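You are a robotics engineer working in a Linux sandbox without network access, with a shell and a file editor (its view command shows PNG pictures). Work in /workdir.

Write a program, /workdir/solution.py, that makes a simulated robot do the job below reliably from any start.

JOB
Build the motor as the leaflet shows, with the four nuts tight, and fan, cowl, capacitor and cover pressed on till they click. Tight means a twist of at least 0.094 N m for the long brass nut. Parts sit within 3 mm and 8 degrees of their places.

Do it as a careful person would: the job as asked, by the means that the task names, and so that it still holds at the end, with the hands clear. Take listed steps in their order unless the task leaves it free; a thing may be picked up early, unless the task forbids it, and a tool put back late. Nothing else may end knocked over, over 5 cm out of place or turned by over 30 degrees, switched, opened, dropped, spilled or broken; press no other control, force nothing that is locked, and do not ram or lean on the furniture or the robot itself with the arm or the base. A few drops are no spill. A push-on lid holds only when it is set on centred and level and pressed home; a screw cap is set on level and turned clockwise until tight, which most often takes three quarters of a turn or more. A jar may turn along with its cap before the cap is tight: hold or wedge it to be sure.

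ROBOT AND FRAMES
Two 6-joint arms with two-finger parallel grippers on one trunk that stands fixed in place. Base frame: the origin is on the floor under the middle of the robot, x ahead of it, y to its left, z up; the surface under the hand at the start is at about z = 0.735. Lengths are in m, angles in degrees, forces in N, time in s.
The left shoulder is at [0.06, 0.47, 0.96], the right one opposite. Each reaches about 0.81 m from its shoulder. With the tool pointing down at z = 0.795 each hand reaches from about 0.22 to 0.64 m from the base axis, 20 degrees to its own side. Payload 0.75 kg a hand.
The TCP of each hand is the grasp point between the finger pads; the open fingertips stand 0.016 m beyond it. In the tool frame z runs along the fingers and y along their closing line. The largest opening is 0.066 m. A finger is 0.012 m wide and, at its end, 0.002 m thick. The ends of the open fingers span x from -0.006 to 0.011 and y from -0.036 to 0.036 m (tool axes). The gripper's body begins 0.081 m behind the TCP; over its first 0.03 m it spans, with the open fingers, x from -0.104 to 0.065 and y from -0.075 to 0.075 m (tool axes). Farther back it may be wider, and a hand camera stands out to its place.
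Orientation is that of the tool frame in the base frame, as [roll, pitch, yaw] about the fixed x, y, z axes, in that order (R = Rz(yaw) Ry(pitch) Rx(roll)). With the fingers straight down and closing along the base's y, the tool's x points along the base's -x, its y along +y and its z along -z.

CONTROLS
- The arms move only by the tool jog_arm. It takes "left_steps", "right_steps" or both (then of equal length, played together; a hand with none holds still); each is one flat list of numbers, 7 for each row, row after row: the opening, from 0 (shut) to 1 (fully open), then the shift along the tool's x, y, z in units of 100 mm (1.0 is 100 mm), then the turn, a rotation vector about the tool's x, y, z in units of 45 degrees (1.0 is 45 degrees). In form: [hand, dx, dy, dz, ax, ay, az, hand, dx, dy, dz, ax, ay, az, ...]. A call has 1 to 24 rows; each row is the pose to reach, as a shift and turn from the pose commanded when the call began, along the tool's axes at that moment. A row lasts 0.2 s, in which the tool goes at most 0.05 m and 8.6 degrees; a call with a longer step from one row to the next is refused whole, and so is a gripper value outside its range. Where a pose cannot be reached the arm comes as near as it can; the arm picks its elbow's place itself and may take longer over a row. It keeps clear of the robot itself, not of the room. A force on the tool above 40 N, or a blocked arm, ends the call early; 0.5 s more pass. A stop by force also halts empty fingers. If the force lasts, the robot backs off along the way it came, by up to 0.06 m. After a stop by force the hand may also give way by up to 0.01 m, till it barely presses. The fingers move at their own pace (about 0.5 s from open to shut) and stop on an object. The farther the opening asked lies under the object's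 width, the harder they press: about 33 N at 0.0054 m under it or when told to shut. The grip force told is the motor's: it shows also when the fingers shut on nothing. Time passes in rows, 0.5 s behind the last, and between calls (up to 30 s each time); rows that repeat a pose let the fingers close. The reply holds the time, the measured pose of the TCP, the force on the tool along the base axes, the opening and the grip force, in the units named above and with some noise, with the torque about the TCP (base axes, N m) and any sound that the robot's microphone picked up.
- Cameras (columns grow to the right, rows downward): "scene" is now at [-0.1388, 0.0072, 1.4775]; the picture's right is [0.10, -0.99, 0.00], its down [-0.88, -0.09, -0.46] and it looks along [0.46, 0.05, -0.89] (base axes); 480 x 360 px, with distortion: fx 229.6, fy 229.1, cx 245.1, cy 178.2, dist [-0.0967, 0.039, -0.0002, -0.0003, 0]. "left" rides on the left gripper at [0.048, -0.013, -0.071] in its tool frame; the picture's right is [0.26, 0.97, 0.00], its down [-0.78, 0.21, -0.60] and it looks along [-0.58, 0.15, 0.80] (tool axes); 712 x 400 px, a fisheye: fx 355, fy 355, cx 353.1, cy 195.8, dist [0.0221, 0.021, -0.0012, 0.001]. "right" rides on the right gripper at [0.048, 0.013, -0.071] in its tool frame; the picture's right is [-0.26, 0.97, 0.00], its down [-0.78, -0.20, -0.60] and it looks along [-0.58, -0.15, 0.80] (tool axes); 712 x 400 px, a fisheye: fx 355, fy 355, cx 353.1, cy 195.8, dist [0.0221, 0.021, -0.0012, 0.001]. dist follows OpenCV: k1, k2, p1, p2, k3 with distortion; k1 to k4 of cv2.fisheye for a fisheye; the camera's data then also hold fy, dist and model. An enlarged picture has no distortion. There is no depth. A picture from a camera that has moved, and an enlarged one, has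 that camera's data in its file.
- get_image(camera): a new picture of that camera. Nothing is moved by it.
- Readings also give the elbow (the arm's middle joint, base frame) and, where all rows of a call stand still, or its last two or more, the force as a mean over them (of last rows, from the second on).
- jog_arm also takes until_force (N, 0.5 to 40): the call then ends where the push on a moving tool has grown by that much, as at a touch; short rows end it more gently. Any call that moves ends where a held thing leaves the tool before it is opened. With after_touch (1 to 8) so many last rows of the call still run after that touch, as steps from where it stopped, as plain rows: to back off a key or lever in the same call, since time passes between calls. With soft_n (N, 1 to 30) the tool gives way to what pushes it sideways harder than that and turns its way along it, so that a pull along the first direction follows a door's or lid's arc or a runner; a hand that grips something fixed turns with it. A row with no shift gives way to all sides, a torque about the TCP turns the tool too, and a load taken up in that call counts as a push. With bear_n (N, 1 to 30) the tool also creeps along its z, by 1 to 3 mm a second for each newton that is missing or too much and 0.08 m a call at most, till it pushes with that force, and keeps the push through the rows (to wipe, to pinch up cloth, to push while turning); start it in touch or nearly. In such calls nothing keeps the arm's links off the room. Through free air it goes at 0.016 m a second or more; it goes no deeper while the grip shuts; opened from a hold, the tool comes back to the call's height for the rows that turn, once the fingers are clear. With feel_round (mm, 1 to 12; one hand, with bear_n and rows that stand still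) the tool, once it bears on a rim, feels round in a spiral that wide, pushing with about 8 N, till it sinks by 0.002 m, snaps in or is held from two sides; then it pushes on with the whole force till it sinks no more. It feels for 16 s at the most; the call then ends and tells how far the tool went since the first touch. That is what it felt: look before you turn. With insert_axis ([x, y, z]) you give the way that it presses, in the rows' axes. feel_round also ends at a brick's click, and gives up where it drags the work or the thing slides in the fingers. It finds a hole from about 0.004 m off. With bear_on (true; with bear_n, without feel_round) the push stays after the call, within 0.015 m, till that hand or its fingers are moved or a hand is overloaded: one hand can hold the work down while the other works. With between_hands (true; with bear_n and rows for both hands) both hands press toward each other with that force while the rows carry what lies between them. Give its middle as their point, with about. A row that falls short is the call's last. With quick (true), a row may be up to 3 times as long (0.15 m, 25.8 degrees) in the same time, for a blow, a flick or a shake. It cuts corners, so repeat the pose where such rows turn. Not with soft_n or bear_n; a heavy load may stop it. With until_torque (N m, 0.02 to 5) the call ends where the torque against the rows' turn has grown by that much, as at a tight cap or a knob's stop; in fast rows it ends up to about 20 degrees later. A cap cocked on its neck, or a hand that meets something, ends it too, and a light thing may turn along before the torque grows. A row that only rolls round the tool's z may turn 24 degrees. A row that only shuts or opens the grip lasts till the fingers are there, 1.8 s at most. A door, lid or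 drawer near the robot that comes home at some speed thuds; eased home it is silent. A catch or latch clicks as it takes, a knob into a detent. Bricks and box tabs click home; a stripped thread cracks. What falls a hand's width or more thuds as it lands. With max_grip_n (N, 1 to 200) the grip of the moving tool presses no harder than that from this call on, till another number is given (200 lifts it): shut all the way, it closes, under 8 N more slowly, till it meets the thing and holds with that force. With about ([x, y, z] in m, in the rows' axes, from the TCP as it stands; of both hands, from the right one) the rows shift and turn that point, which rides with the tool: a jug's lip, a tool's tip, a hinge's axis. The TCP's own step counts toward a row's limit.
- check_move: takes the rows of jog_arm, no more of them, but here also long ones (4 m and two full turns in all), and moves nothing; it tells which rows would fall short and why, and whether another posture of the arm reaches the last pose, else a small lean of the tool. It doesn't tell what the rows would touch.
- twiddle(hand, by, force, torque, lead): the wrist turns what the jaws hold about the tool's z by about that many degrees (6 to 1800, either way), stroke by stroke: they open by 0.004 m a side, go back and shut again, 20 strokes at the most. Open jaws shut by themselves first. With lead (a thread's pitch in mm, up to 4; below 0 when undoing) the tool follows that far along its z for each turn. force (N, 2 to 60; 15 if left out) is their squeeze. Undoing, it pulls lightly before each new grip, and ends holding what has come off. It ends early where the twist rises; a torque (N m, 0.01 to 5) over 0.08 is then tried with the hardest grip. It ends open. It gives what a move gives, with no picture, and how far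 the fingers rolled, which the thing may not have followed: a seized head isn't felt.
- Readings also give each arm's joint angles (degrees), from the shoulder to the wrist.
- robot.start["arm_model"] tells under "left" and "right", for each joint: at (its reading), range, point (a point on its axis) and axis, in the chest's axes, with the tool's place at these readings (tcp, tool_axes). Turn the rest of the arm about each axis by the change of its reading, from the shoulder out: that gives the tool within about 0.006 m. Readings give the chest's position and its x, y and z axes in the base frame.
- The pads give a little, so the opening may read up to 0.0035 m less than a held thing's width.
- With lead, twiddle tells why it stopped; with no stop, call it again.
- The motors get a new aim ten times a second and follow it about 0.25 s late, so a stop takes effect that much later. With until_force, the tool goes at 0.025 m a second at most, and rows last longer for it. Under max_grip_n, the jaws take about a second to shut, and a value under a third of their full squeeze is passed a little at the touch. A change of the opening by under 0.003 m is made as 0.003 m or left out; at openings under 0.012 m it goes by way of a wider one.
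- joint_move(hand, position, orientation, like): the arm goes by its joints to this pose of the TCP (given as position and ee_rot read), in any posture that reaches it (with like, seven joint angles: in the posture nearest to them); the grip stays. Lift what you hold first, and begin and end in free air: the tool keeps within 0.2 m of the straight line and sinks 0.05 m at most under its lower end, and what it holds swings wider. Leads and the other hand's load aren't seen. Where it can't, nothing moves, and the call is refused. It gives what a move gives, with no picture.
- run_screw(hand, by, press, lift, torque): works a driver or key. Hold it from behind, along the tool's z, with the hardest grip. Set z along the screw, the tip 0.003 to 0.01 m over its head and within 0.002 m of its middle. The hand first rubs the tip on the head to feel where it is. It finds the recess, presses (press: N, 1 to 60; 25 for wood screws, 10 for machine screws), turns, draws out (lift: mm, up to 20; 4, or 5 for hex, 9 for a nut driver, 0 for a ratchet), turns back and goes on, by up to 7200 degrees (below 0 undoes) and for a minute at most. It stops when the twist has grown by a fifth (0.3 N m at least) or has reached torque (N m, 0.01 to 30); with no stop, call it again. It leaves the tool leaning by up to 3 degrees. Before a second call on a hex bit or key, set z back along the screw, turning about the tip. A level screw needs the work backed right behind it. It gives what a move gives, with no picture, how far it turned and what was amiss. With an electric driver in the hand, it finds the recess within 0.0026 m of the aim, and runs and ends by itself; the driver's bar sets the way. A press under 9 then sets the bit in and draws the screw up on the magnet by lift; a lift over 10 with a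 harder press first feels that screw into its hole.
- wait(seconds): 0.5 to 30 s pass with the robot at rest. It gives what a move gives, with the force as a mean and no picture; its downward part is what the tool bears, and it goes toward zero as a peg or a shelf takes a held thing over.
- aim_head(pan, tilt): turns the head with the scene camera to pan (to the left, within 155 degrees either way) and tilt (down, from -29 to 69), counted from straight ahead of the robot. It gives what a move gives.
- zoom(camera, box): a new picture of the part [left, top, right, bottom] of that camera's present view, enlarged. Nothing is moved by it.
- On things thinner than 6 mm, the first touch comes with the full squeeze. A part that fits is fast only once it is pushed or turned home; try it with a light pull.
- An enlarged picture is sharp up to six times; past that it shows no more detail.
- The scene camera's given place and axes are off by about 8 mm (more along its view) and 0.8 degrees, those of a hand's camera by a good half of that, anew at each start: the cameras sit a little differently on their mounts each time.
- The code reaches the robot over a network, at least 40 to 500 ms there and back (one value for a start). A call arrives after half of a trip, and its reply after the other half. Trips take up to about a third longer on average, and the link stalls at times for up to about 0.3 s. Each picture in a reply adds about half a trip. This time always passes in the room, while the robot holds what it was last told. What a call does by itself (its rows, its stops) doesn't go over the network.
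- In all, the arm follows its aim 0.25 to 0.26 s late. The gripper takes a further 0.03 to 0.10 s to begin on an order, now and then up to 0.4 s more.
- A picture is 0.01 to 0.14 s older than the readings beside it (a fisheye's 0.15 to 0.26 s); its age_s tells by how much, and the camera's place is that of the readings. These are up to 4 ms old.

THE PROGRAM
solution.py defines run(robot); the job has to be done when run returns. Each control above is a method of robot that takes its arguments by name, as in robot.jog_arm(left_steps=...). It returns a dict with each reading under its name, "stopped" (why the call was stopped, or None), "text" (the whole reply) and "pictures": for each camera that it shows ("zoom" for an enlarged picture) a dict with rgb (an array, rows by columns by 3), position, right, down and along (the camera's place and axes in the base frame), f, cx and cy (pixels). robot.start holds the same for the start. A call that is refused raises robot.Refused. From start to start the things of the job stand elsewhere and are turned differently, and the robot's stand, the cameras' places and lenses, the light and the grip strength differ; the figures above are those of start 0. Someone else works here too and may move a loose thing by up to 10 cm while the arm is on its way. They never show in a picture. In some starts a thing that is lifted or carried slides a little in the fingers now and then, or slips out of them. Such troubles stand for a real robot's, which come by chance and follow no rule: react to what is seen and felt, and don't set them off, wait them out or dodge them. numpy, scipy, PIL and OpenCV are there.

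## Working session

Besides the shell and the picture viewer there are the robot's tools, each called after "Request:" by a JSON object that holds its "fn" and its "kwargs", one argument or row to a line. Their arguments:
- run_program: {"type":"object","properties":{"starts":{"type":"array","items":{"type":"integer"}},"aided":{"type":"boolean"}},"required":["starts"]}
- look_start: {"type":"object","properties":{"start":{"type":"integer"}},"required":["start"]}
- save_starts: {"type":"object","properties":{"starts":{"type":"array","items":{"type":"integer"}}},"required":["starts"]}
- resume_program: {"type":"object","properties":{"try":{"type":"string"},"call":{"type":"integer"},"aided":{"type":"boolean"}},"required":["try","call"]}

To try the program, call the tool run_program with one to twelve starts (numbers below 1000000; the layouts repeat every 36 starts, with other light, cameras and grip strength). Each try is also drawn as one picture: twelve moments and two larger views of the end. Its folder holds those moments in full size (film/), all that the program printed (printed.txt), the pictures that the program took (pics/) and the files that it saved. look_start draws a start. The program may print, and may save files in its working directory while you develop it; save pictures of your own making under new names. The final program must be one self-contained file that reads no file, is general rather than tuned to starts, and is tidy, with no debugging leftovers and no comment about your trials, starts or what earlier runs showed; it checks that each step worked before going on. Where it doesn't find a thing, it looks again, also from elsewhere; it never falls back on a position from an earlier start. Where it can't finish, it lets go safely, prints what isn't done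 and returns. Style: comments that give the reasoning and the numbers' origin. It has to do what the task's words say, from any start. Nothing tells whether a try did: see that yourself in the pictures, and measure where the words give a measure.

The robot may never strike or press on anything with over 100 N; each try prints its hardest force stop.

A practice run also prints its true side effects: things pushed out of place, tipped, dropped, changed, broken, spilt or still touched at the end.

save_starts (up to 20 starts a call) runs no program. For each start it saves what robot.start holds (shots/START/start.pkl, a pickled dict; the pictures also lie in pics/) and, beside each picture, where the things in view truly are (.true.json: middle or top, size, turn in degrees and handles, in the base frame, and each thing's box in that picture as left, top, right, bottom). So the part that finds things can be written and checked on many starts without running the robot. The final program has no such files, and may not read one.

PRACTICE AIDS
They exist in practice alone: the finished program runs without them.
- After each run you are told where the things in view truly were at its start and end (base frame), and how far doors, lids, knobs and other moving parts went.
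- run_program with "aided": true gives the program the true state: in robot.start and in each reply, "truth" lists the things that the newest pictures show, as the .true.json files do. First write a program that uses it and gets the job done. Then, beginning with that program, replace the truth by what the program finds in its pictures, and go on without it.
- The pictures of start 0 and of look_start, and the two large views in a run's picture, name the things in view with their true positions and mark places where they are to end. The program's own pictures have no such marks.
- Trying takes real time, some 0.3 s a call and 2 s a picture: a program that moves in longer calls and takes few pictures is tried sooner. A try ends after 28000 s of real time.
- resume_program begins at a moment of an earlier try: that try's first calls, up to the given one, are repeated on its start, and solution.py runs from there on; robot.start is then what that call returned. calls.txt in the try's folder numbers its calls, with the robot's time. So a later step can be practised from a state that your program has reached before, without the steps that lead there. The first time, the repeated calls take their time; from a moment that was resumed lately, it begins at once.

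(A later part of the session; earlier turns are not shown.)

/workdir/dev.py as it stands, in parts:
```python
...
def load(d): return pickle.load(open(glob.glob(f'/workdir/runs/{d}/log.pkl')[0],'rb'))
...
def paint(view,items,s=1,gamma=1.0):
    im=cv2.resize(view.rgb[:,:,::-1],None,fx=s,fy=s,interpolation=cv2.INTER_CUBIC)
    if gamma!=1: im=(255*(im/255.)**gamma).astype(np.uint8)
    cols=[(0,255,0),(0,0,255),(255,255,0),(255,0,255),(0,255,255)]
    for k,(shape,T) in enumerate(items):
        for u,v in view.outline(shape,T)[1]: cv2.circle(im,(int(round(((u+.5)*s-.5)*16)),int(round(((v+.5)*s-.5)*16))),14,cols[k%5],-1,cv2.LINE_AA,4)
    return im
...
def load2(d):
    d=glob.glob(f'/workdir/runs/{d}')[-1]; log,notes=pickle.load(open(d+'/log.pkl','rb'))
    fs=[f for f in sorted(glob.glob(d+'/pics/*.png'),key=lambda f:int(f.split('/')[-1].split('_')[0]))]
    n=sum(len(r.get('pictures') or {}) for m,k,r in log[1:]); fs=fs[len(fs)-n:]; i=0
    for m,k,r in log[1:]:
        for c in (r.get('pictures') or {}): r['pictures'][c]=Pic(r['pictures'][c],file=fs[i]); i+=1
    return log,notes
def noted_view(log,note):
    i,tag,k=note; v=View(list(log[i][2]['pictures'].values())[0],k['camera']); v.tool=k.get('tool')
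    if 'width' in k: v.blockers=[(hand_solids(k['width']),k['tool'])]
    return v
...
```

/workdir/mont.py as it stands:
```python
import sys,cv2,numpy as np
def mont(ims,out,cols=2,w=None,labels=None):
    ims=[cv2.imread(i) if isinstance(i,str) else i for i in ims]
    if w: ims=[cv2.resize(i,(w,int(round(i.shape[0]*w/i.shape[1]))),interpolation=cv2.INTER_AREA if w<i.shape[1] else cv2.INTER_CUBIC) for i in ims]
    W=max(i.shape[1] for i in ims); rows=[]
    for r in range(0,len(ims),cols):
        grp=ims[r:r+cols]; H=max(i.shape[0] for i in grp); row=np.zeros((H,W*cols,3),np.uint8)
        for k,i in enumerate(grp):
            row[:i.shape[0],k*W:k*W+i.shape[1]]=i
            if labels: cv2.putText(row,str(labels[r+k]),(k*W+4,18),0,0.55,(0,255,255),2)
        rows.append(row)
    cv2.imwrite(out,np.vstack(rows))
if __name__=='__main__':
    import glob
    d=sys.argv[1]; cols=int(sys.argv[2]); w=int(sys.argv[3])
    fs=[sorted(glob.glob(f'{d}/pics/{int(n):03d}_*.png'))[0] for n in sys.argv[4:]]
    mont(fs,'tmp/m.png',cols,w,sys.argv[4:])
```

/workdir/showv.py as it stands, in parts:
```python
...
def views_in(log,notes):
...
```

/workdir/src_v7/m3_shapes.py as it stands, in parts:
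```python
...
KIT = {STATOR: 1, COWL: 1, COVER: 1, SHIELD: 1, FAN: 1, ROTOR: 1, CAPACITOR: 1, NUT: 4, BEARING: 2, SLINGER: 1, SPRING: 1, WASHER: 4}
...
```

```bash
cd /workdir && cat > tmp/t14.py <<'E'
from dev import *
import showv
R=pickle.load(open('/workdir/tmp/f1.pkl','rb')); KK={k.name:k for k in KIT}
rows=sorted([r for r in R if r['d']>0.007 and r['judge']>0.38],key=lambda r:-r['judge'])[:16]
ims=[];lab=[];C={}
for r in rows:
    if r['run'] not in C: log,notes=load2(r['run']); C[r['run']]=(log,showv.views_in(log,notes))
    log,V=C[r['run']]; n,c,T,ag=V[r['i']]; v=noted_view(log,n)
    ims.append(paint(v,[(KK[r['kind']].shape,r['T'])],gamma=.6)); lab.append(f"{r['i']} {r['kind'][:5]} {r['judge']:.2f}")
mont(ims,'tmp/m.png',4,380,lab)
E
python3 - < tmp/t14.py
```

```text
(no output)
```

View /workdir/tmp/m.png

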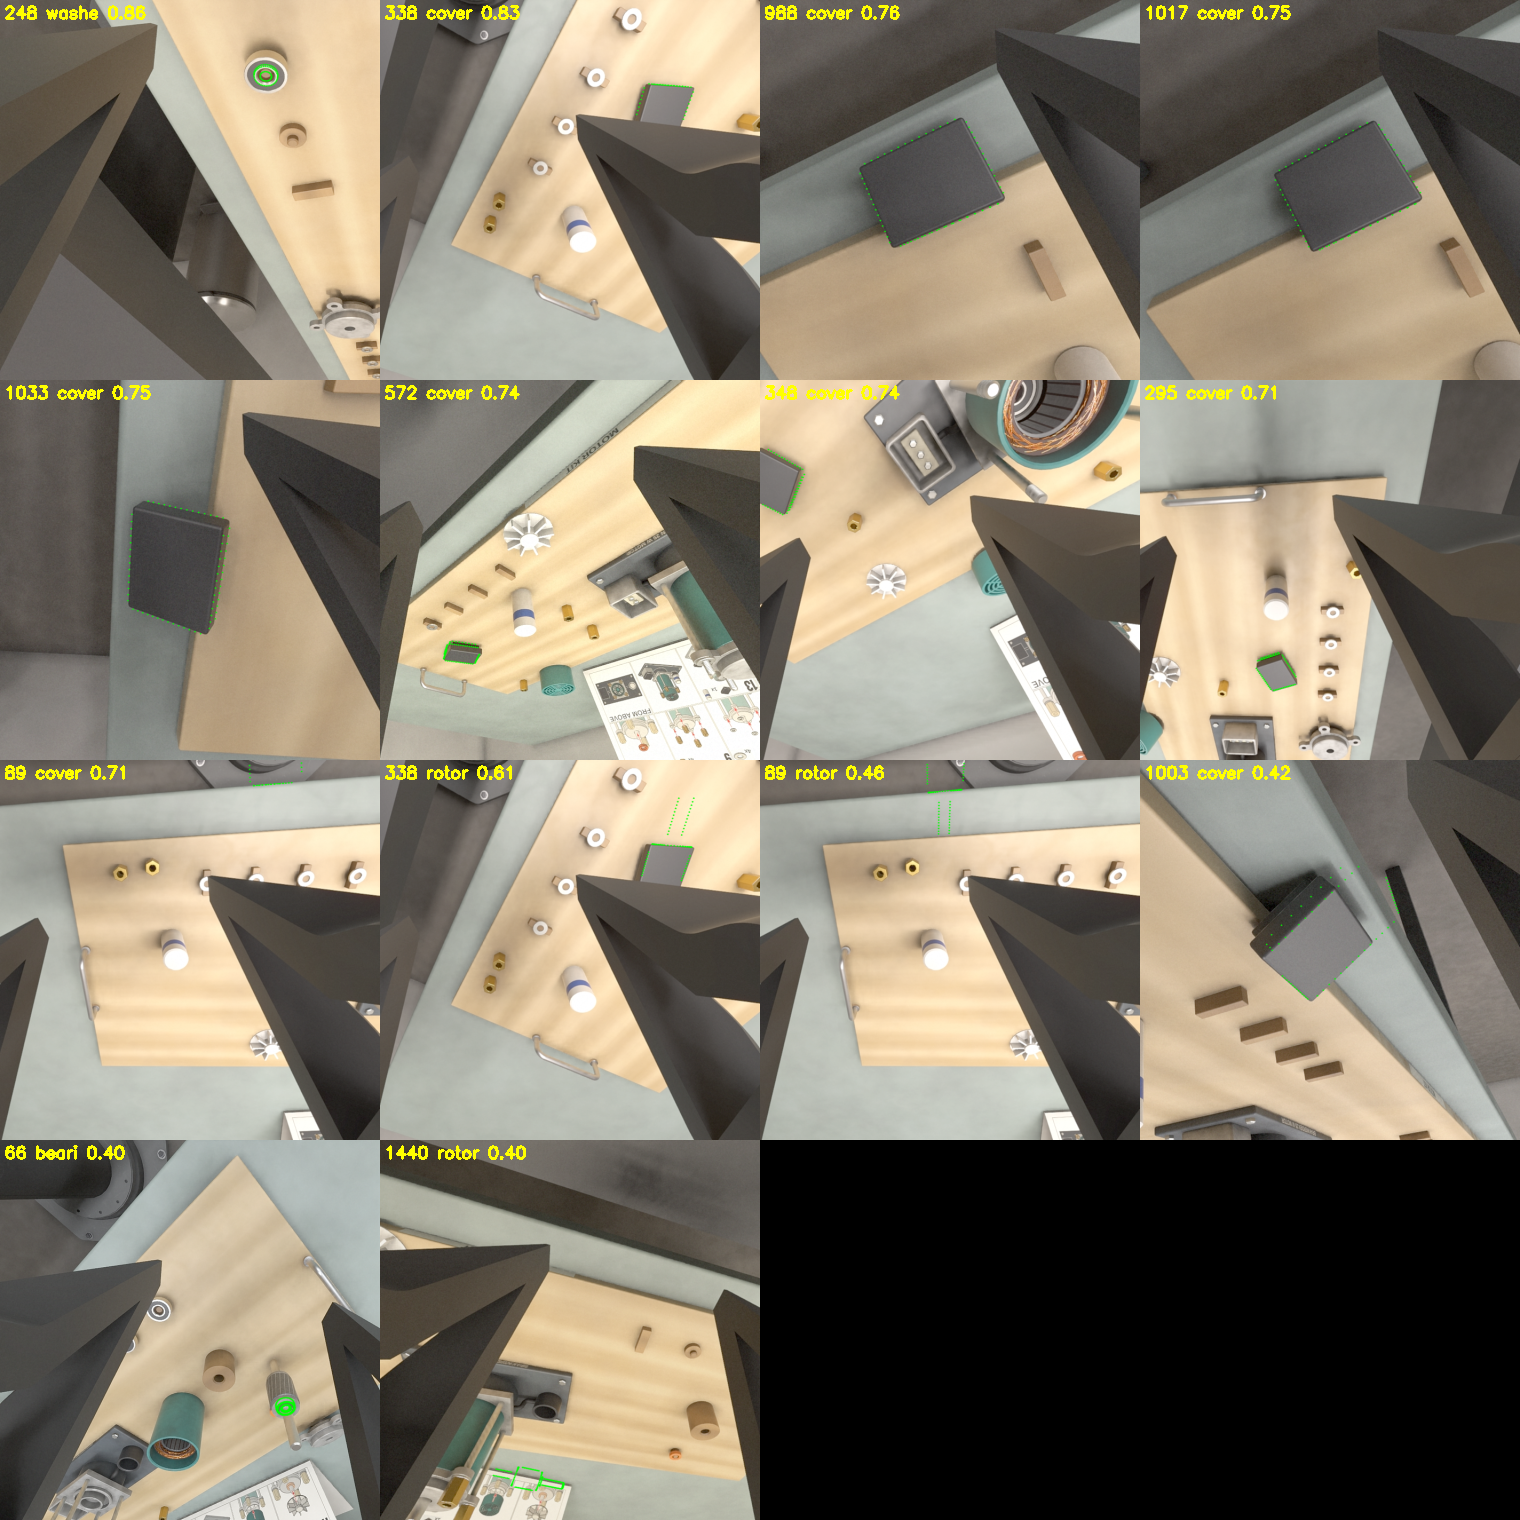

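```bash
cd /workdir; ls src; wc -l src/*; ls tmp | tail -40; cat tmp/rpa.txt | tail -5; ps aux | grep python | head
```

```text
m1_geom.py
m2_vision.py
m3_shapes.py
m4_arm.py
m5_plan.py
m6_find.py
m7_setup.py
m8_look.py
m9_a_fit.py
m9_b_job.py
   129 src/m1_geom.py
   291 src/m2_vision.py
   180 src/m3_shapes.py
   307 src/m4_arm.py
   619 src/m5_plan.py
   209 src/m6_find.py
    92 src/m7_setup.py
   250 src/m8_look.py
   374 src/m9_a_fit.py
   149 src/m9_b_job.py
  2600 total
rpB.txt
rp_018_start1
rp_018_start10
rp_018_start12
rp_018_start13
rp_018_start3
rp_018_start4
rp_018_start6
rp_018_start7
rp_019_start40
rp_019_start42
rp_020_start20
rp_020_start21
rp_020_start23
rp_020_start28
rp_020_start29
rpa.txt
rpb.txt
sceneT.pkl
scenes0.png
scenes1.png
st.py
t1.py
t10.py
t11.py
t12.py
t12a.py
t12a.txt
t13.py
t14.py
t2.py
t3.py
t4.py
t5.py
t6.py
t7.py
t8.py
t9.py
v.py
v1.py
020_start23 6 1155 no nut is to be had
  t=2340 no nut is to be had
FAILED nuts Trouble('no nut is to be had')
spri 170, bear 408, stat 472, roto 547, bear 621, shie 695, wash 1045, ring 2406, fan 2520, cowl 2651, cove 2762, capa 2951
calls 1477 real 392 cpu 329
agent    11971  0.0  0.1   5260  4120 ?        S    11:32   0:00 sh -c for r in 20 23 28; do python3 replay.py 020_start$r; done
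agent    11973  0.0  0.1   5260  4204 ?        S    11:32   0:00 sh -c for r in 21 29; do python3 replay.py 020_start$r; done
agent    13635  0.0  0.0   4320  2612 ?        S    11:49   0:00 grep python
```

```bash
cd /workdir; cat src/m6_find.py
```

```text
# ---------------------------------------------------------------- finding loose parts

def spread(across, up, tilt, turn):
    return np.array([across * MM, across * MM, up * MM, tilt * DEG, tilt * DEG, turn * DEG])


def turns(kind, step):
    """Turns about its axis that cover all looks of a part, `step` metres apart at its rim."""
    period = 2 * np.pi / kind.fold if kind.fold else 0
    return np.linspace(0, period, 1 + int(period * kind.radius / step), endpoint=False)


def set_down(kind, R, at, level):
    """The pose in which a part, turned by R, has its middle over `at` and its lowest point at `level`."""
    middle = R @ kind.middle
    return pose([at[0] - middle[0], at[1] - middle[1], level - (kind.hull @ R[2]).min() * (R[2, 2] < 0.999)], R)


def on_side(kind, heading):
    """Lying with its top toward `heading`; a hexagon lies on a flat."""
    return rot_z(heading) @ rot_y(np.pi / 2) @ rot_z(np.pi / 2)


def resting_poses(kind, view, pixel, reach, lying):
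    """The ways in which a part seen within `reach` metres of a pixel may rest there."""
    attitudes = ([on_side(kind, a * DEG) for a in range(0, 180 if kind is NUT else 360, 10)] if lying
                 else [rot_z(a) for a in turns(kind, 4 * MM)])
    poses = []
    for level, margin in ((0, reach), (TABLE, -reach)):
        at = view.on_level(pixel, level + (kind.radius if lying else kind.height / 2))[0]
        if floor_under(at, margin) == level:
            poses += [set_down(kind, R, at, level) for R in attitudes]
    # A wide part that stands over the tray's edge tips outward till its rim meets the table.
    at = view.on_level(pixel, TABLE / 3 + kind.height / 2)[0]
    beyond = np.r_[at[:2] - np.array(TRAY[1]) * MM, np.array(TRAY[0]) * MM - at[:2]]
    if not lying and kind.radius > 20 * MM and -reach < beyond.max() < kind.size + reach:
        hinge = rot_z(beyond.argmax() * np.pi / 2) @ [0, 1, 0]
        for tilt, R in itertools.product(np.array([14, 22, 30]) * DEG, attitudes):
            R = rot(hinge * tilt) @ R
            poses.append(set_down(kind, R, at, TABLE))
    return poses


def propped_poses(kind, view, pixel):
    """The ways in which a fallen part at a pixel may be propped up on a holder or on another part."""
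    poses = []
    for tilt, toward, spin in itertools.product((15, 30, 45), range(0, 360, 30), turns(kind, 12 * MM)):
        R = rot(rot_z(toward * DEG) @ [0, tilt * DEG, 0]) @ rot_z(spin)
        middle = apply(set_down(kind, R, (0, 0), 0), kind.middle)
        poses.append(set_down(kind, R, view.on_level(pixel, middle[2])[0], 0))
    return poses


def leans(T):
    return 5 * DEG < tilt_of(T) < 60 * DEG


def rests(kind, T):
    """Could a part stay at T: not on its edge, not in the tray, and not hanging beside it?"""
    hull = apply(T, kind.hull)
    if lies(T) and not kind.lies or (hull[:, 2] - floor_under(hull, -3 * MM)).min() < (-6 if leans(T) else -3) * MM:
        return False
    return hull[:, 2].min() < TABLE + 4 * MM or floor_under(apply(T, kind.middle), 4 * MM) == 0


def slid_to_floor(view, kind, T):
    """A leaning part, moved along the line of sight till its lowest point is on the table or the tray."""
    hull, sight = apply(T, kind.hull), T[:3, 3] - view.camera[:3, 3]
    lowest = hull[hull[:, 2].argmin()]
    return shifted(T, sight * (floor_under(lowest, -8 * MM) + 1 * MM - lowest[2]) / sight[2])


def doubt_for(kind, T, doubt):
    """A round part's turn about its own axis cannot be seen, so a fit has to leave it alone."""
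    return doubt if kind.fold or lies(T) else np.r_[doubt[:5], 1e-4]


def refine(view, kind, T, reaches):
    """Fit a resting part to one view: only a leaning one may change its tilt and height."""
    return fit([(view, kind.shape)], T, doubt_for(kind, T, spread(4, 3, 6, 8) if leans(T) else spread(4, 0.3, 0.4, 8)), reaches)


def likeness(view, kind, wood):
    """0 to 1 for each pixel: has it the colour of this kind of part?"""
    light = 2 * np.log(view.smooth(1.5)) - wood
    red, blue, tolerance, _ = kind.colour
    like = np.exp(-((light[..., 0] - light[..., 1] - red) ** 2 + (light[..., 2] - light[..., 1] - blue) ** 2) / (2 * tolerance ** 2))
    return like * (light[..., 1] < -0.5) if kind.colour is BLACK else like


def pixel_grid(view, step=4):
    height, width = view.rgb.shape[:2]
    return np.stack(np.meshgrid(np.arange(step // 2, width, step), np.arange(step // 2, height, step)), -1)


def judge(view, kind, T, wood):
    """0 to 1: how well a view bears out the edges and the colour of a part at T."""
    P, uv, normal = view.outline(kind.shape, T)
    eye = apply(inverse(T), view.camera[:3, 3])
    if not rests(kind, T) or len(P) < 0.3 * (~kind.shape.hides(kind.shape.outline(eye)[0], eye, 0.1 * MM)).sum():
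        return 0.0
    scale = view.pixels_per_metre(P.mean(0))
    pixels = np.random.default_rng(0).uniform(uv.min(0) - 8 * MM * scale, uv.max(0) + 8 * MM * scale, (800, 2))
    pixels = pixels[view.contains(pixels) & ~view.blocked(view.on_level(pixels, P[:, 2].mean()))]
    behind, like = apply(inverse(T), view.on_level(pixels, 2 * TABLE)), sample(likeness(view, kind, wood), pixels)
    inside, around = kind.shape.hides(behind, eye, 0.3 * MM), ~kind.shape.hides(behind, eye, -2.5 * MM)
    # The colour has to end where the part ends: the leaflet, too, is grey and full of edges.
    contrast = like[inside].sum() / max(inside.sum(), 1) - 2 * np.percentile(np.r_[like[around], 0], 70)
    return view.edge_fit(uv, normal, 1.0).mean() * np.clip(contrast / kind.colour[3], 0, 1)


def slide(view, kind, guesses, reach, grain):
    """The guessed poses, each slid to where it fits a view best; the best first."""
    slid = [seek(view, kind.shape, [T], reach, grain) for T in guesses]
    return [T for T, _ in sorted(slid, key=lambda found: -found[1])]


def examine(view, kind, guesses, reach, wood):
    """The pose near the guessed ones that a view bears out best, as its score and the pose."""
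    slid = [T for T in slide(view, kind, guesses, reach, np.clip(kind.size / 15, 0.7 * MM, 2 * MM)) if leans(T) or rests(kind, T)]
    fitted = [refine(view, kind, T, np.array([2.5, 2, 1.5, 1, 1]) * MM)[0] for T in slid[:6]]
    fitted = [slid_to_floor(view, kind, T) if leans(T) else T for T in fitted]
    return max([(judge(view, kind, T, wood), T) for T in fitted], key=lambda found: found[0], default=(0, None))


class Search:
    """A search for the parts whose places are unknown, in views of one camera. Those that are found join the bench."""

    def __init__(self, bench, views, close=False):
        self.bench, self.views, self.close = bench, views, close
        self.floors, self.free, wood, anything = [], [], [], []
        for view in views:
            view.blockers += bench.solids() + bench.fixed[1:]
            grid = pixel_grid(view).reshape(-1, 2)
            floor = view.on_level(grid, 0)
            self.floors.append(floor)
            self.free.append(~view.blocked(floor, -2.5 * MM) & (floor_under(floor, 0.14) == 0)
                             & (floor[:, 0] > TABLE_FRONT) & (floor[:, 0] < LEAFLET))
            view.blockers.append((TRAY_SHAPE, np.eye(4)))
            anything.append(view.tone[grid[:, 1], grid[:, 0]])
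            wood.append(anything[-1][self.free[-1] & (floor_under(floor) == 0)])
        self.wood = 2 * np.log(np.median(np.vstack(wood if sum(map(len, wood)) > 30 else anything), axis=0))

    def seeds(self, kind):
        """The best-seen patches of the kind's colour, as views and pixels."""
        found = []
        for view, floor, clear in zip(self.views, self.floors, self.free):
            grid = pixel_grid(view)
            if clear.any():
                radius = min(kind.size, 1.3 * kind.radius) * view.pixels_per_metre(np.median(floor[clear], axis=0)) / 4
                like = likeness(view, kind, self.wood)[grid[..., 1], grid[..., 0]] * clear.reshape(grid.shape[:2])
                mass = cv2.GaussianBlur(like.astype(np.float32), (0, 0), 0.6 * radius, borderType=cv2.BORDER_CONSTANT)
                mass -= cv2.GaussianBlur(like.astype(np.float32), (0, 0), 2 * radius)
                for row, column in np.argwhere((mass == cv2.dilate(mass, np.ones((5, 5)))) & (mass > kind.colour[3] / 5)):
                    aside = np.abs(grid[row, column] / view.rgb.shape[1::-1] - 0.5).max()
                    found.append((mass[row, column] * (1 - aside), view, grid[row, column]))
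        kept = []
        for _, view, pixel in sorted(found, key=lambda seed: -seed[0]):
            at = view.on_level(pixel, kind.height / 2)[0]
            if all(np.linalg.norm(at - other) > max(kind.size, 15 * MM) for *_, other in kept):
                kept.append((view, pixel, at))
        return [seed[:2] for seed in kept[:self.bench.missing(kind) + 5]]

    def at_seed(self, kind, view, pixel):
        reach = max(9 * MM, 0.6 * kind.size)
        found, foot = (0, None), view.on_level(pixel, kind.radius / 3) * [1, 1, 0] + 2 * MM * UP
        propped = self.close and not kind.lies and self.bench.prop_near(foot, kind.size + 5 * MM)
        # The rarer a way of resting, the better it has to fit.
        for likely, handicap, poses in ((True, 0, lambda: resting_poses(kind, view, pixel, reach, False)),
                                        (kind.lies, 0.05, lambda: resting_poses(kind, view, pixel, reach, True)),
                                        (propped, 0.08, lambda: propped_poses(kind, view, pixel))):
            if likely and found[0] < 0.55:
                score, T = examine(view, kind, poses(), reach, self.wood)
                if score - handicap > found[0] and (not leans(T) or self.bench.prop_near(apply(T, kind.hull), 5 * MM)):
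                    found = (score - handicap, T)
        return found

    def confirm(self, part):
        """The score of a part where it is believed to be; its pose changes only if that is clearly off."""
        score, T = max([examine(view, part.kind, [part.pose], 5 * MM, self.wood) for view in self.views
                        if view.contains(view.project(part.middle))[0]], key=lambda found: found[0], default=(0, None))
        if score > 0.25 and np.linalg.norm(apply(T, part.kind.middle) - part.middle) > 3 * MM:
            part.pose = T
        return score

    def admit(self, part):
        if self.bench.missing(part.kind) and self.bench.room(part.middle[None], floor=False) > 0:
            self.bench.parts.append(part)
            back = inverse(part.pose)
            for view, floor, free in zip(self.views, self.floors, self.free):
                view.blockers.append((part.kind.shape, part.pose))
                free &= ~part.kind.shape.hides(apply(back, floor), apply(back, view.camera[:3, 3]), -2.5 * MM)

    def run(self, believed, enough):
        """Admit what scores `enough`, or a little less where it was believed to be; returns the doubtful finds."""
        hints = []
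        # Big parts come before small ones, as what has been found explains its patch of colour.
        for kind in KIT:
            for part in believed:
                if part.kind is kind:
                    part.score = self.confirm(part)
                    self.admit(part) if part.score > enough - 0.12 else hints.append(part)
            finds = [self.at_seed(kind, *seed) for seed in self.seeds(kind)] if self.bench.missing(kind) else []
            for score, T in sorted(finds, key=lambda found: -found[0]):
                if score > 0.15:
                    part = Part(kind, T)
                    part.score = score  # DEV
                    self.admit(part) if score > enough else hints.append(part)
        return hints
```

```bash
cd /workdir; cat src/m8_look.py; cat src/m7_setup.py
```

```text
# ---------------------------------------------------------------- moving and looking about the bench

FINE = np.array([2, 1.5, 1, 0.7, 0.5, 0.4]) * MM  # how far edges are sought, round by round
WIDE = np.r_[4 * MM, 3 * MM, FINE]
AREA = Kind("patch of the bench", Shape().ring(30, 0).ring(60, 0).ring(90, 0), None, 140, 0, 0, [])


def departure(kind, A, B):
    """How far apart a part's axis lies in two poses."""
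    ends = np.outer([0, max(kind.height, kind.radius)], UP)
    return np.linalg.norm(apply(A, ends) - apply(B, ends), axis=1).max()


class Workshop:
    """Both arms and all cameras at the bench."""

    def __init__(self, robot):
        self.link = Link(robot)
        self.arms = [Arm(self.link, side) for side in ("left", "right")]
        for arm in self.arms:
            arm.jump(rest_joints(arm.side))
        self.head = Head(self.link)
        for arm in self.arms:
            calibrate(arm, self.head.stand)
        left, right = (arm.geometry.shoulder for arm in self.arms)
        R = rot_z(np.arctan2(right[0] - left[0], left[1] - right[1]))
        self.bench = Bench(pose((left + right - R @ (SHOULDER["left"] + SHOULDER["right"])) / 2, R))
        self.sought = []  # missing parts, where they were last seen
        self.doubted = set()  # kinds of part that were not where the head camera saw them
        self.looked_from = {}  # for patches of the bench, the eye's place at the last search there
        self.eyes = []  # the arms whose cameras have the work in view

    def other(self, arm):
        return self.arms[1] if arm is self.arms[0] else self.arms[0]

    def by_reach(self, point):
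        return sorted(self.arms, key=lambda arm: np.linalg.norm(arm.geometry.shoulder - point))

    @staticmethod
    def bulk(arm):
        """Points on a hand and its load, in the tool frame."""
        return np.vstack([hand_points(arm.width)] + ([apply(arm.held, arm.load.kind.hull)] if arm.load else []))

    def withdraw(self, arm, points):
        """Draw a hand out of a tight spot, slowly and straight: upward, or else along its fingers."""
        start, options = arm.tool, []

        def room(shift):
            return self.bench.room(apply(shifted(start, shift), points), [arm.load])

        if room(0) > 7 * MM:
            return
        for way in (UP, unit(UP - start[:3, 2]), -start[:3, 2]):
            rooms = [room(10 * MM * way)]
            while rooms[-1] < 12 * MM and len(rooms) < 15:
                rooms.append(room(10 * MM * (len(rooms) + 1) * way))
            options.append((min(rooms), 10 * MM * len(rooms) * way))
            if min(rooms) > min(room(0), 2 * MM) - 1 * MM:
                break
        arm.glide(shifted(start, max(options, key=lambda option: option[0])[1]), 8 * MM)

    def shape_hand(self, arm, width):
        """Open or shut an empty hand, once there is room for that."""
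        if abs(arm.opening * arm.JAWS - width) > 1 * MM:
            self.withdraw(arm, np.vstack([hand_points(w) for w in np.linspace(arm.width, width, 4)]))
            arm.set_jaws(width)

    def move(self, arm, q):
        self.eyes = [eye for eye in self.eyes if eye is not arm]
        self.withdraw(arm, self.bulk(arm))
        vias = route(self.bench, arm, q, self.bulk(arm), self.other(arm))
        for via in vias:
            arm.swing(via, hold=2 * (via is vias[-1]))
        if arm.load:
            arm.load.pose = arm.tool @ arm.held

    def park(self, arm):
        rest = rest_joints(arm.side)
        if np.abs(arm.q - rest).max() > 6 * DEG:
            self.move(arm, rest)
        if not arm.in_step:
            arm.jump(rest)
        if not arm.load:
            self.shape_hand(arm, arm.JAWS)

    def meets_other(self, arm, q):
        """Would the arm pass close by the other one on its way to the joint angles q?"""
        return not passes(arm, arm.q, q, arm_balls(self.other(arm)))

    def park_both(self):
        for arm in sorted(self.arms, key=lambda arm: self.meets_other(arm, rest_joints(arm.side))):
            self.park(arm)

    def look_from(self, arm, q):
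        self.park(self.other(arm))
        self.shape_hand(arm, arm.JAWS)
        self.move(arm, q)

    def view(self, arm, at, size):
        view, other = arm.look(at, size), self.other(arm)
        view.blockers.append((hand_solids(other.width), other.tool))
        return view

    def survey(self):
        """Find the loose parts anew: with the head camera, then whatever that misses with the hands' cameras."""
        bench = self.bench
        self.park_both()
        placed = [part for part in bench.parts if part.fitted or any(part is arm.load for arm in self.arms)]
        believed = [part for part in bench.parts if part not in placed] + self.sought
        nested = [Part(kind, pose(np.array(at) * MM)) for kind, at in NESTS]
        nested = [part for part in nested if all(np.linalg.norm(part.middle - other.middle) > 8 * MM for other in believed)]
        bench.parts = list(placed)
        hints = Search(bench, self.head.views()).run(believed + nested, 0.45)
        doubtful = [part for part in bench.parts if part not in placed and part.kind in self.doubted]
        bench.parts = [part for part in bench.parts if part not in doubtful]
        areas = [Part(AREA, pose(np.array([x, y, 0]) * MM)) for y in (330, 110, -110, -330) for x in (-100, 80)]
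        lost = [part.middle for part in believed if bench.missing(part.kind) and part not in bench.parts]
        areas.sort(key=lambda area: min([np.linalg.norm(area.middle - middle) for middle in lost], default=0))
        targets = doubtful + hints + areas
        try:
            while targets and any(map(bench.missing, KIT)):
                bench.ceiling = max(kind.height for kind in KIT if bench.missing(kind))
                target = targets.pop(0)
                if target.kind is AREA:
                    targets[:0] = self.search_at(target)[:2]
                elif bench.missing(target.kind) and all(np.linalg.norm(target.middle - part.middle) > 8 * MM for part in bench.parts):
                    self.search_at(target)
        finally:
            bench.ceiling = TABLE
            self.sought = [part for part in believed if bench.missing(part.kind) and part not in bench.parts]
        print("survey: missing", [kind.name for kind in KIT if bench.missing(kind)], [(p.kind.name[:5], (p.pose[:3, 3] / MM).round().astype(int).tolist(), round(tilt_of(p.pose) / DEG)) for p in bench.loose()])  # DEV

    def search_at(self, target):
        """Look for missing parts about a target, from another side than the last time; returns the doubtful finds."""
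        patch = (target.kind, *np.round(target.middle[:2] / 0.05))
        for arm in self.by_reach(target.middle):
            q = None if arm.load else viewpoint(self.bench, arm, target, beside=self.looked_from.get(patch))
            if q is not None:
                self.looked_from[patch] = (arm.geometry.tool(q) @ arm.eye)[:3, 3]
                try:
                    self.look_from(arm, q)
                except Trouble as trouble:
                    print(trouble)
                    continue
                view = self.view(arm, target.middle, max(0.14, 2 * target.kind.size + 0.06))
                self.link.robot.note("view", camera=view.camera, tool=view.tool, width=arm.width, kind=target.kind.name, T=target.pose)  # DEV
                print("  search", target.kind.name, target.middle / MM)  # DEV
                return Search(self.bench, [view], close=True).run([] if target.kind is AREA else [target], 0.4)
        return []

    def locate(self, arm, part):
        """Measure a loose part's pose from close by."""
        kind, before = part.kind, part.pose
        view = self.view(arm, part.middle, 2 * kind.size + 0.05)
        view.blockers += self.bench.solids([part]) + [(TRAY_SHAPE, np.eye(4))]
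        self.link.robot.note("view", camera=view.camera, tool=view.tool, width=arm.width, kind=kind.name, T=before)  # DEV

        def best_of(guesses, handicap):
            fitted = [refine(view, kind, T, WIDE[1:]) for T in slide(view, kind, guesses, 14 * MM, 0.7 * MM)[:4]]
            return max([(agree - handicap, T) for T, agree in fitted], key=lambda found: found[0], default=(0, before))

        found = [best_of([before @ pose(R=rot_z(a)) for a in ([0] if lies(before) else turns(kind, 2 * MM))], 0)]
        if found[0][0] < 0.72:  # it may rest in another way than was thought, or be propped on something
            pixel = view.project(part.middle)
            found += [best_of(resting_poses(kind, view, pixel, 14 * MM, lying), 0.08) for lying in {False, kind.lies}]
            T, agree = fit([(view, kind.shape)], found[0][1], doubt_for(kind, before, spread(4, 3, 8, 8)), WIDE)
            found.append((agree - 0.12, T))
        if max(agree for agree, _ in found) < 0.55 and not kind.lies:
            found.append(best_of(propped_poses(kind, view, view.project(part.middle)), 0.12))
        agree, T = max(found, key=lambda option: option[0])
        print("   locate", [round(a, 2) for a, _ in found], d6(difference(T, before)), "at", T[:3, 3] / MM, "tilt %.1f" % (tilt_of(T) / DEG))  # DEV
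        self.link.robot.note("measure", cameras=[view.camera], kind=kind.name, T=T, agree=agree)  # DEV
        if agree < 0.42:
            self.doubted.add(kind)
            raise Trouble(f"the {kind.name} is not where it was")
        part.pose = T

    def find_motor(self, view, doubt, reaches, but=(), sought=0.0):
        """Where a view shows the motor against where it is thought to be, and the share of its edges that agree.

        With `sought`, it is first slid over the picture by up to so many metres.
        """
        hands, motor, X = view.blockers, self.bench.motor(but), np.eye(4)
        view.blockers = hands + [(part.kind.shape, part.pose) for part in self.bench.parts if not part.fitted or part in but]
        if sought:
            turned = [self.bench.base @ pose(R=rot_z(turn * DEG)) @ inverse(self.bench.base) for turn in range(-12, 13, 3)]
            X, _ = seek(view, motor, turned, sought, max(1.2 * MM, sought / 40))
        found = fit([(view, motor)], X, doubt, reaches) if len(view.outline(motor, X)[0]) > 60 else (X, 0.0)
        view.blockers = hands
        return found

    def track_motor(self, arm):
        view, doubt = self.view(arm, apply(self.bench.base, 60 * MM * UP), 0.22), spread(3, 0.3, 0.1, 2)
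        X, agree = self.find_motor(view, doubt, WIDE)
        if 0 < agree < 0.45:
            far, better = self.find_motor(view, doubt, WIDE, sought=25 * MM)
            print("   wide %.2f %.2f" % (agree, better), d6(difference(far, np.eye(4))))  # DEV
            if better > agree + 0.12:
                X, agree = far, better
        print("   track %.2f" % agree, d6(difference(X, np.eye(4))), "base", self.bench.base[:2, 3] / MM)  # DEV
        if agree > 0.42 and (np.linalg.norm(X[:2, 3]) > 0.8 * MM or abs(yaw_of(X)) > 0.5 * DEG):
            self.bench.shift_motor(pose(X[:3, 3] * [1, 1, 0], rot_z(yaw_of(X))))

    def watch(self, arm, part, poses):
        """Bring the free hand's camera to see a part from another side than the arm's own, clear of the arm at these poses."""
        other = self.other(arm)
        busy = np.vstack([arm_balls(arm)] + [arm_balls(arm, arm.geometry.joints(T)) for T in poses])
        q = viewpoint(self.bench, other, part, [(hand_solids(arm.width), poses[0])], busy, (poses[0] @ arm.eye)[:3, 3])
        if q is None or self.meets_other(other, q):
            self.park(other)
        if q is not None and np.abs(q - other.q).max() > 4 * DEG:
            self.shape_hand(other, other.JAWS)
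            self.move(other, q)
        self.eyes = [arm] if q is None else [arm, other]

    def gather_round(self, part):
        """Bring the cameras of both empty hands to a part on the motor."""
        for arm in self.by_reach(part.middle):
            q = viewpoint(self.bench, arm, part)
            if q is not None:
                self.look_from(arm, q)
                self.track_motor(arm)
                return self.watch(arm, part, [arm.tool])
        raise Trouble(f"no hand can look at the {part.kind.name}")

    def views_of(self, part, eyes, at_motor=True):
        """Enlarged pictures of a part. At the motor, each camera's pose is corrected by what it shows of that."""
        views = [self.view(eye, part.middle, 2 * max(part.kind.size + 12 * MM, 32 * MM)) for eye in eyes]
        for view, eye in zip(views, eyes):
            self.link.robot.note("view", camera=view.camera, tool=view.tool, width=eye.width, kind=part.kind.name, T=part.pose)  # DEV
            if at_motor:
                X, agree = self.find_motor(view, spread(0.6, 0.6, 0.12, 0.12), FINE[1:], [part])
                crept, better = self.find_motor(view, spread(2.5, 0.6, 0.12, 1), WIDE, [part])
                print("    align %.2f %.2f" % (agree, better), (apply(X, part.middle) - part.middle) / MM, (apply(crept, part.middle) - part.middle) / MM)  # DEV
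                if max(agree, better - 0.06) > 0.5:
                    view.camera = inverse(crept if better - 0.06 > agree else X) @ view.camera
            view.blockers += self.bench.solids([part])
        return views

    def measure(self, part, views, doubt, guesses):
        """The pose that fits views best, of those near the guesses, and the share of the part's edges that agree.

        Parallel edges can mimic each other, so the pose that was expected gets the benefit of a small doubt.
        """
        kind, items = part.kind, [(view, part.kind.shape) for view in views]
        fits = [fit(items, T, doubt_for(kind, T, doubt), FINE) for T in guesses]
        T, agree = max(fits, key=lambda found: found[1] - min(0.06, 20 * departure(kind, found[0], part.pose)))
        print("   measure %.2f" % agree, d6(difference(T, part.pose)), "at", apply(inverse(self.bench.base), T[:3, 3]) / MM, "tilt %.1f" % (tilt_of(T) / DEG))  # DEV
        self.link.robot.note("measure", cameras=[v.camera for v in views], kind=kind.name, T=T, agree=agree)  # DEV
        return T, agree
# ---------------------------------------------------------------- setting up

TRAY_HEIGHT = 0.735 - TABLE  # in the robot's frame, on a table as high as the robot's description says


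class Head:
    """The head camera. It finds the motor base, and so its own place in the bench frame."""

    def __init__(self, link):
        self.link = link
        for pan, tilt, x, y in ((0, 52, 0.47, 0), (15, 50, 0.45, 0.2), (-15, 50, 0.45, -0.2), (0, 42, 0.6, 0)):
            link.call("aim_head", pan=pan, tilt=tilt)
            link.call("wait", seconds=0.5)
            self.lens, self.to_bench = View(link.picture("scene")), np.eye(4)
            if self.find_motor(np.array([x, y, TRAY_HEIGHT])):
                return
        raise Trouble("the motor base is not in sight")

    def zoom(self, at, half):
        """An enlarged picture about a point, of `half` pixels of the plain picture to each side."""
        self.lens.camera = self.to_bench @ self.lens.given
        middle = np.clip(self.lens.project(at)[0], half, np.array(self.lens.rgb.shape[1::-1]) - half)
        view = View(self.link.picture("scene", [*(middle - half), *(middle + half)]))
        view.camera = self.to_bench @ view.given
        return view

    def views(self):
        """The tray and the table round it, in eight pictures that are enlarged as far as they stay sharp."""
        return [self.zoom(np.array([x, y, 10]) * MM, 40) for x in (-100, 110) for y in (-360, -120, 120, 360)]

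    def find_motor(self, near):
        view = self.zoom(near, 62)
        guesses = [pose(near + [x, y, 0], rot_z(turn * DEG)) for x in (-0.07, 0.07) for y in (-0.12, 0, 0.12) for turn in (-4, 0, 4)]
        T, _ = seek(view, BASE, guesses, 0.1, 2 * MM)
        T, _ = fit([(view, BASE)], T, spread(10, 3, 0.5, 3), np.array([4, 3, 2, 1.5, 1]) * MM)
        self.to_bench = inverse(T)
        # The tray is nine times as wide as the base, so it fixes the camera's errors much better.
        kit = Shape().add(BASE, np.eye(4)).add(TRAY_SHAPE, np.eye(4))
        for kind, at in NESTS:
            kit.add(kind.shape, pose(np.array(at) * MM))
        X, agree = fit([(view, kit) for view in self.views()], np.eye(4), spread(20, 20, 1.5, 2),
                       np.array([12, 8, 6, 4, 3, 2, 1.5, 1, 0.8]) * MM)
        print("head %.2f" % agree)  # DEV
        self.to_bench = inverse(T @ X)
        return agree > 0.55

    @property
    def stand(self):
        """The robot's base frame in the bench frame, to about 25 mm. Any tilt of the tray is the camera's own."""
        T, eye = inverse(self.to_bench), self.lens.given[:3, 3]
        level = rot(np.cross(T[:3, 2], UP))
        return inverse(pose(eye + level @ (T[:3, 3] - eye), rot_z(yaw_of(level @ T[:3, :3]))))


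def fix_on_base(arm, view, doubt):
    """Improve the arm's geometry from a view of the motor base, which may lie `doubt` metres beside where it should."""
    sight = unit(-view.camera[:3, 3])
    guesses = [pose(sight * depth * doubt, rot(sight * roll * doubt))
               for depth in (-0.3, 0, 0.3) for roll in np.linspace(-4, 4, 3 + 2 * int(doubt / (10 * MM)))]
    T, _ = seek(view, BASE, guesses, doubt, 2 * MM, level=False)
    T, agree = fit([(view, BASE)], T, np.repeat([30 * MM, 5 * DEG], 3), np.array([6, 5, 4, 3, 2, 1.5, 1, 0.7, 0.5]) * MM)
    print("cal", arm.side, round(agree, 2), d6(difference(T, np.eye(4))))  # DEV
    if agree > 0.68:
        arm.geometry.add_fix(view.q, inverse(T) @ view.tool)


def calibrate(arm, stand):
    """Measure how the camera sits on the hand; then look at the motor base from postures that differ in every joint."""
    rest = rest_joints(arm.side)
    if not arm.find_fingers():
        arm.swing(rest + [0, 0, 0, 0, -25 * DEG, 0], hold=2)  # before another background
        if not arm.find_fingers():
            raise Trouble(f"the {arm.side} hand's camera does not make out the fingers")
    arm.geometry = Geometry(arm.side, stand)
    toward, fixes = azimuth(arm, np.zeros(3)), arm.geometry.fixes
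    for turn, lean, sight in ((0, 15, 38), (0, 38, 52), (-45, 25, 42), (45, 25, 42), (20, 0, 45), (-20, 8, 22),
                              (30, 40, 52), (-30, 40, 52), (0, 0, 30), (0, 25, 45), (-15, 15, 35)):
        R = tool_axes(toward + turn * DEG, lean * DEG)
        # The fingertips stay 45 mm above the rods, and more while it is not known where they are. The camera sees
        # the flange at `sight` degrees from straight down.
        tip = (ROD_TOP + (45 if fixes else 70)) * MM * UP
        eye = tip + R @ (arm.eye[:3, 3] - FINGERTIP)
        back = rot_z(toward + turn * DEG) @ [-(eye[2] - FLANGE_TOP * MM) * np.tan(sight * DEG), 0, 0]
        T = pose(tip - R @ FINGERTIP + back - eye * [1, 1, 0], R)
        options = [arm.geometry.joints(shifted(T, rot_z(toward) @ [-nearer * MM, 0, 0])) for nearer in range(0, 90, 10)]
        options = [q for q in options if within_limits(q)]
        if options and len(fixes) < 6:
            arm.swing(options[0], hold=2)
            fix_on_base(arm, arm.look(50 * MM * UP, 0.25 if fixes else 0.32), (55, 20, 15, 10)[min(len(fixes), 3)] * MM)
    arm.swing(rest)
    if len(fixes) < 4:
        raise Trouble(f"the {arm.side} hand's camera does not make out the motor base")
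```

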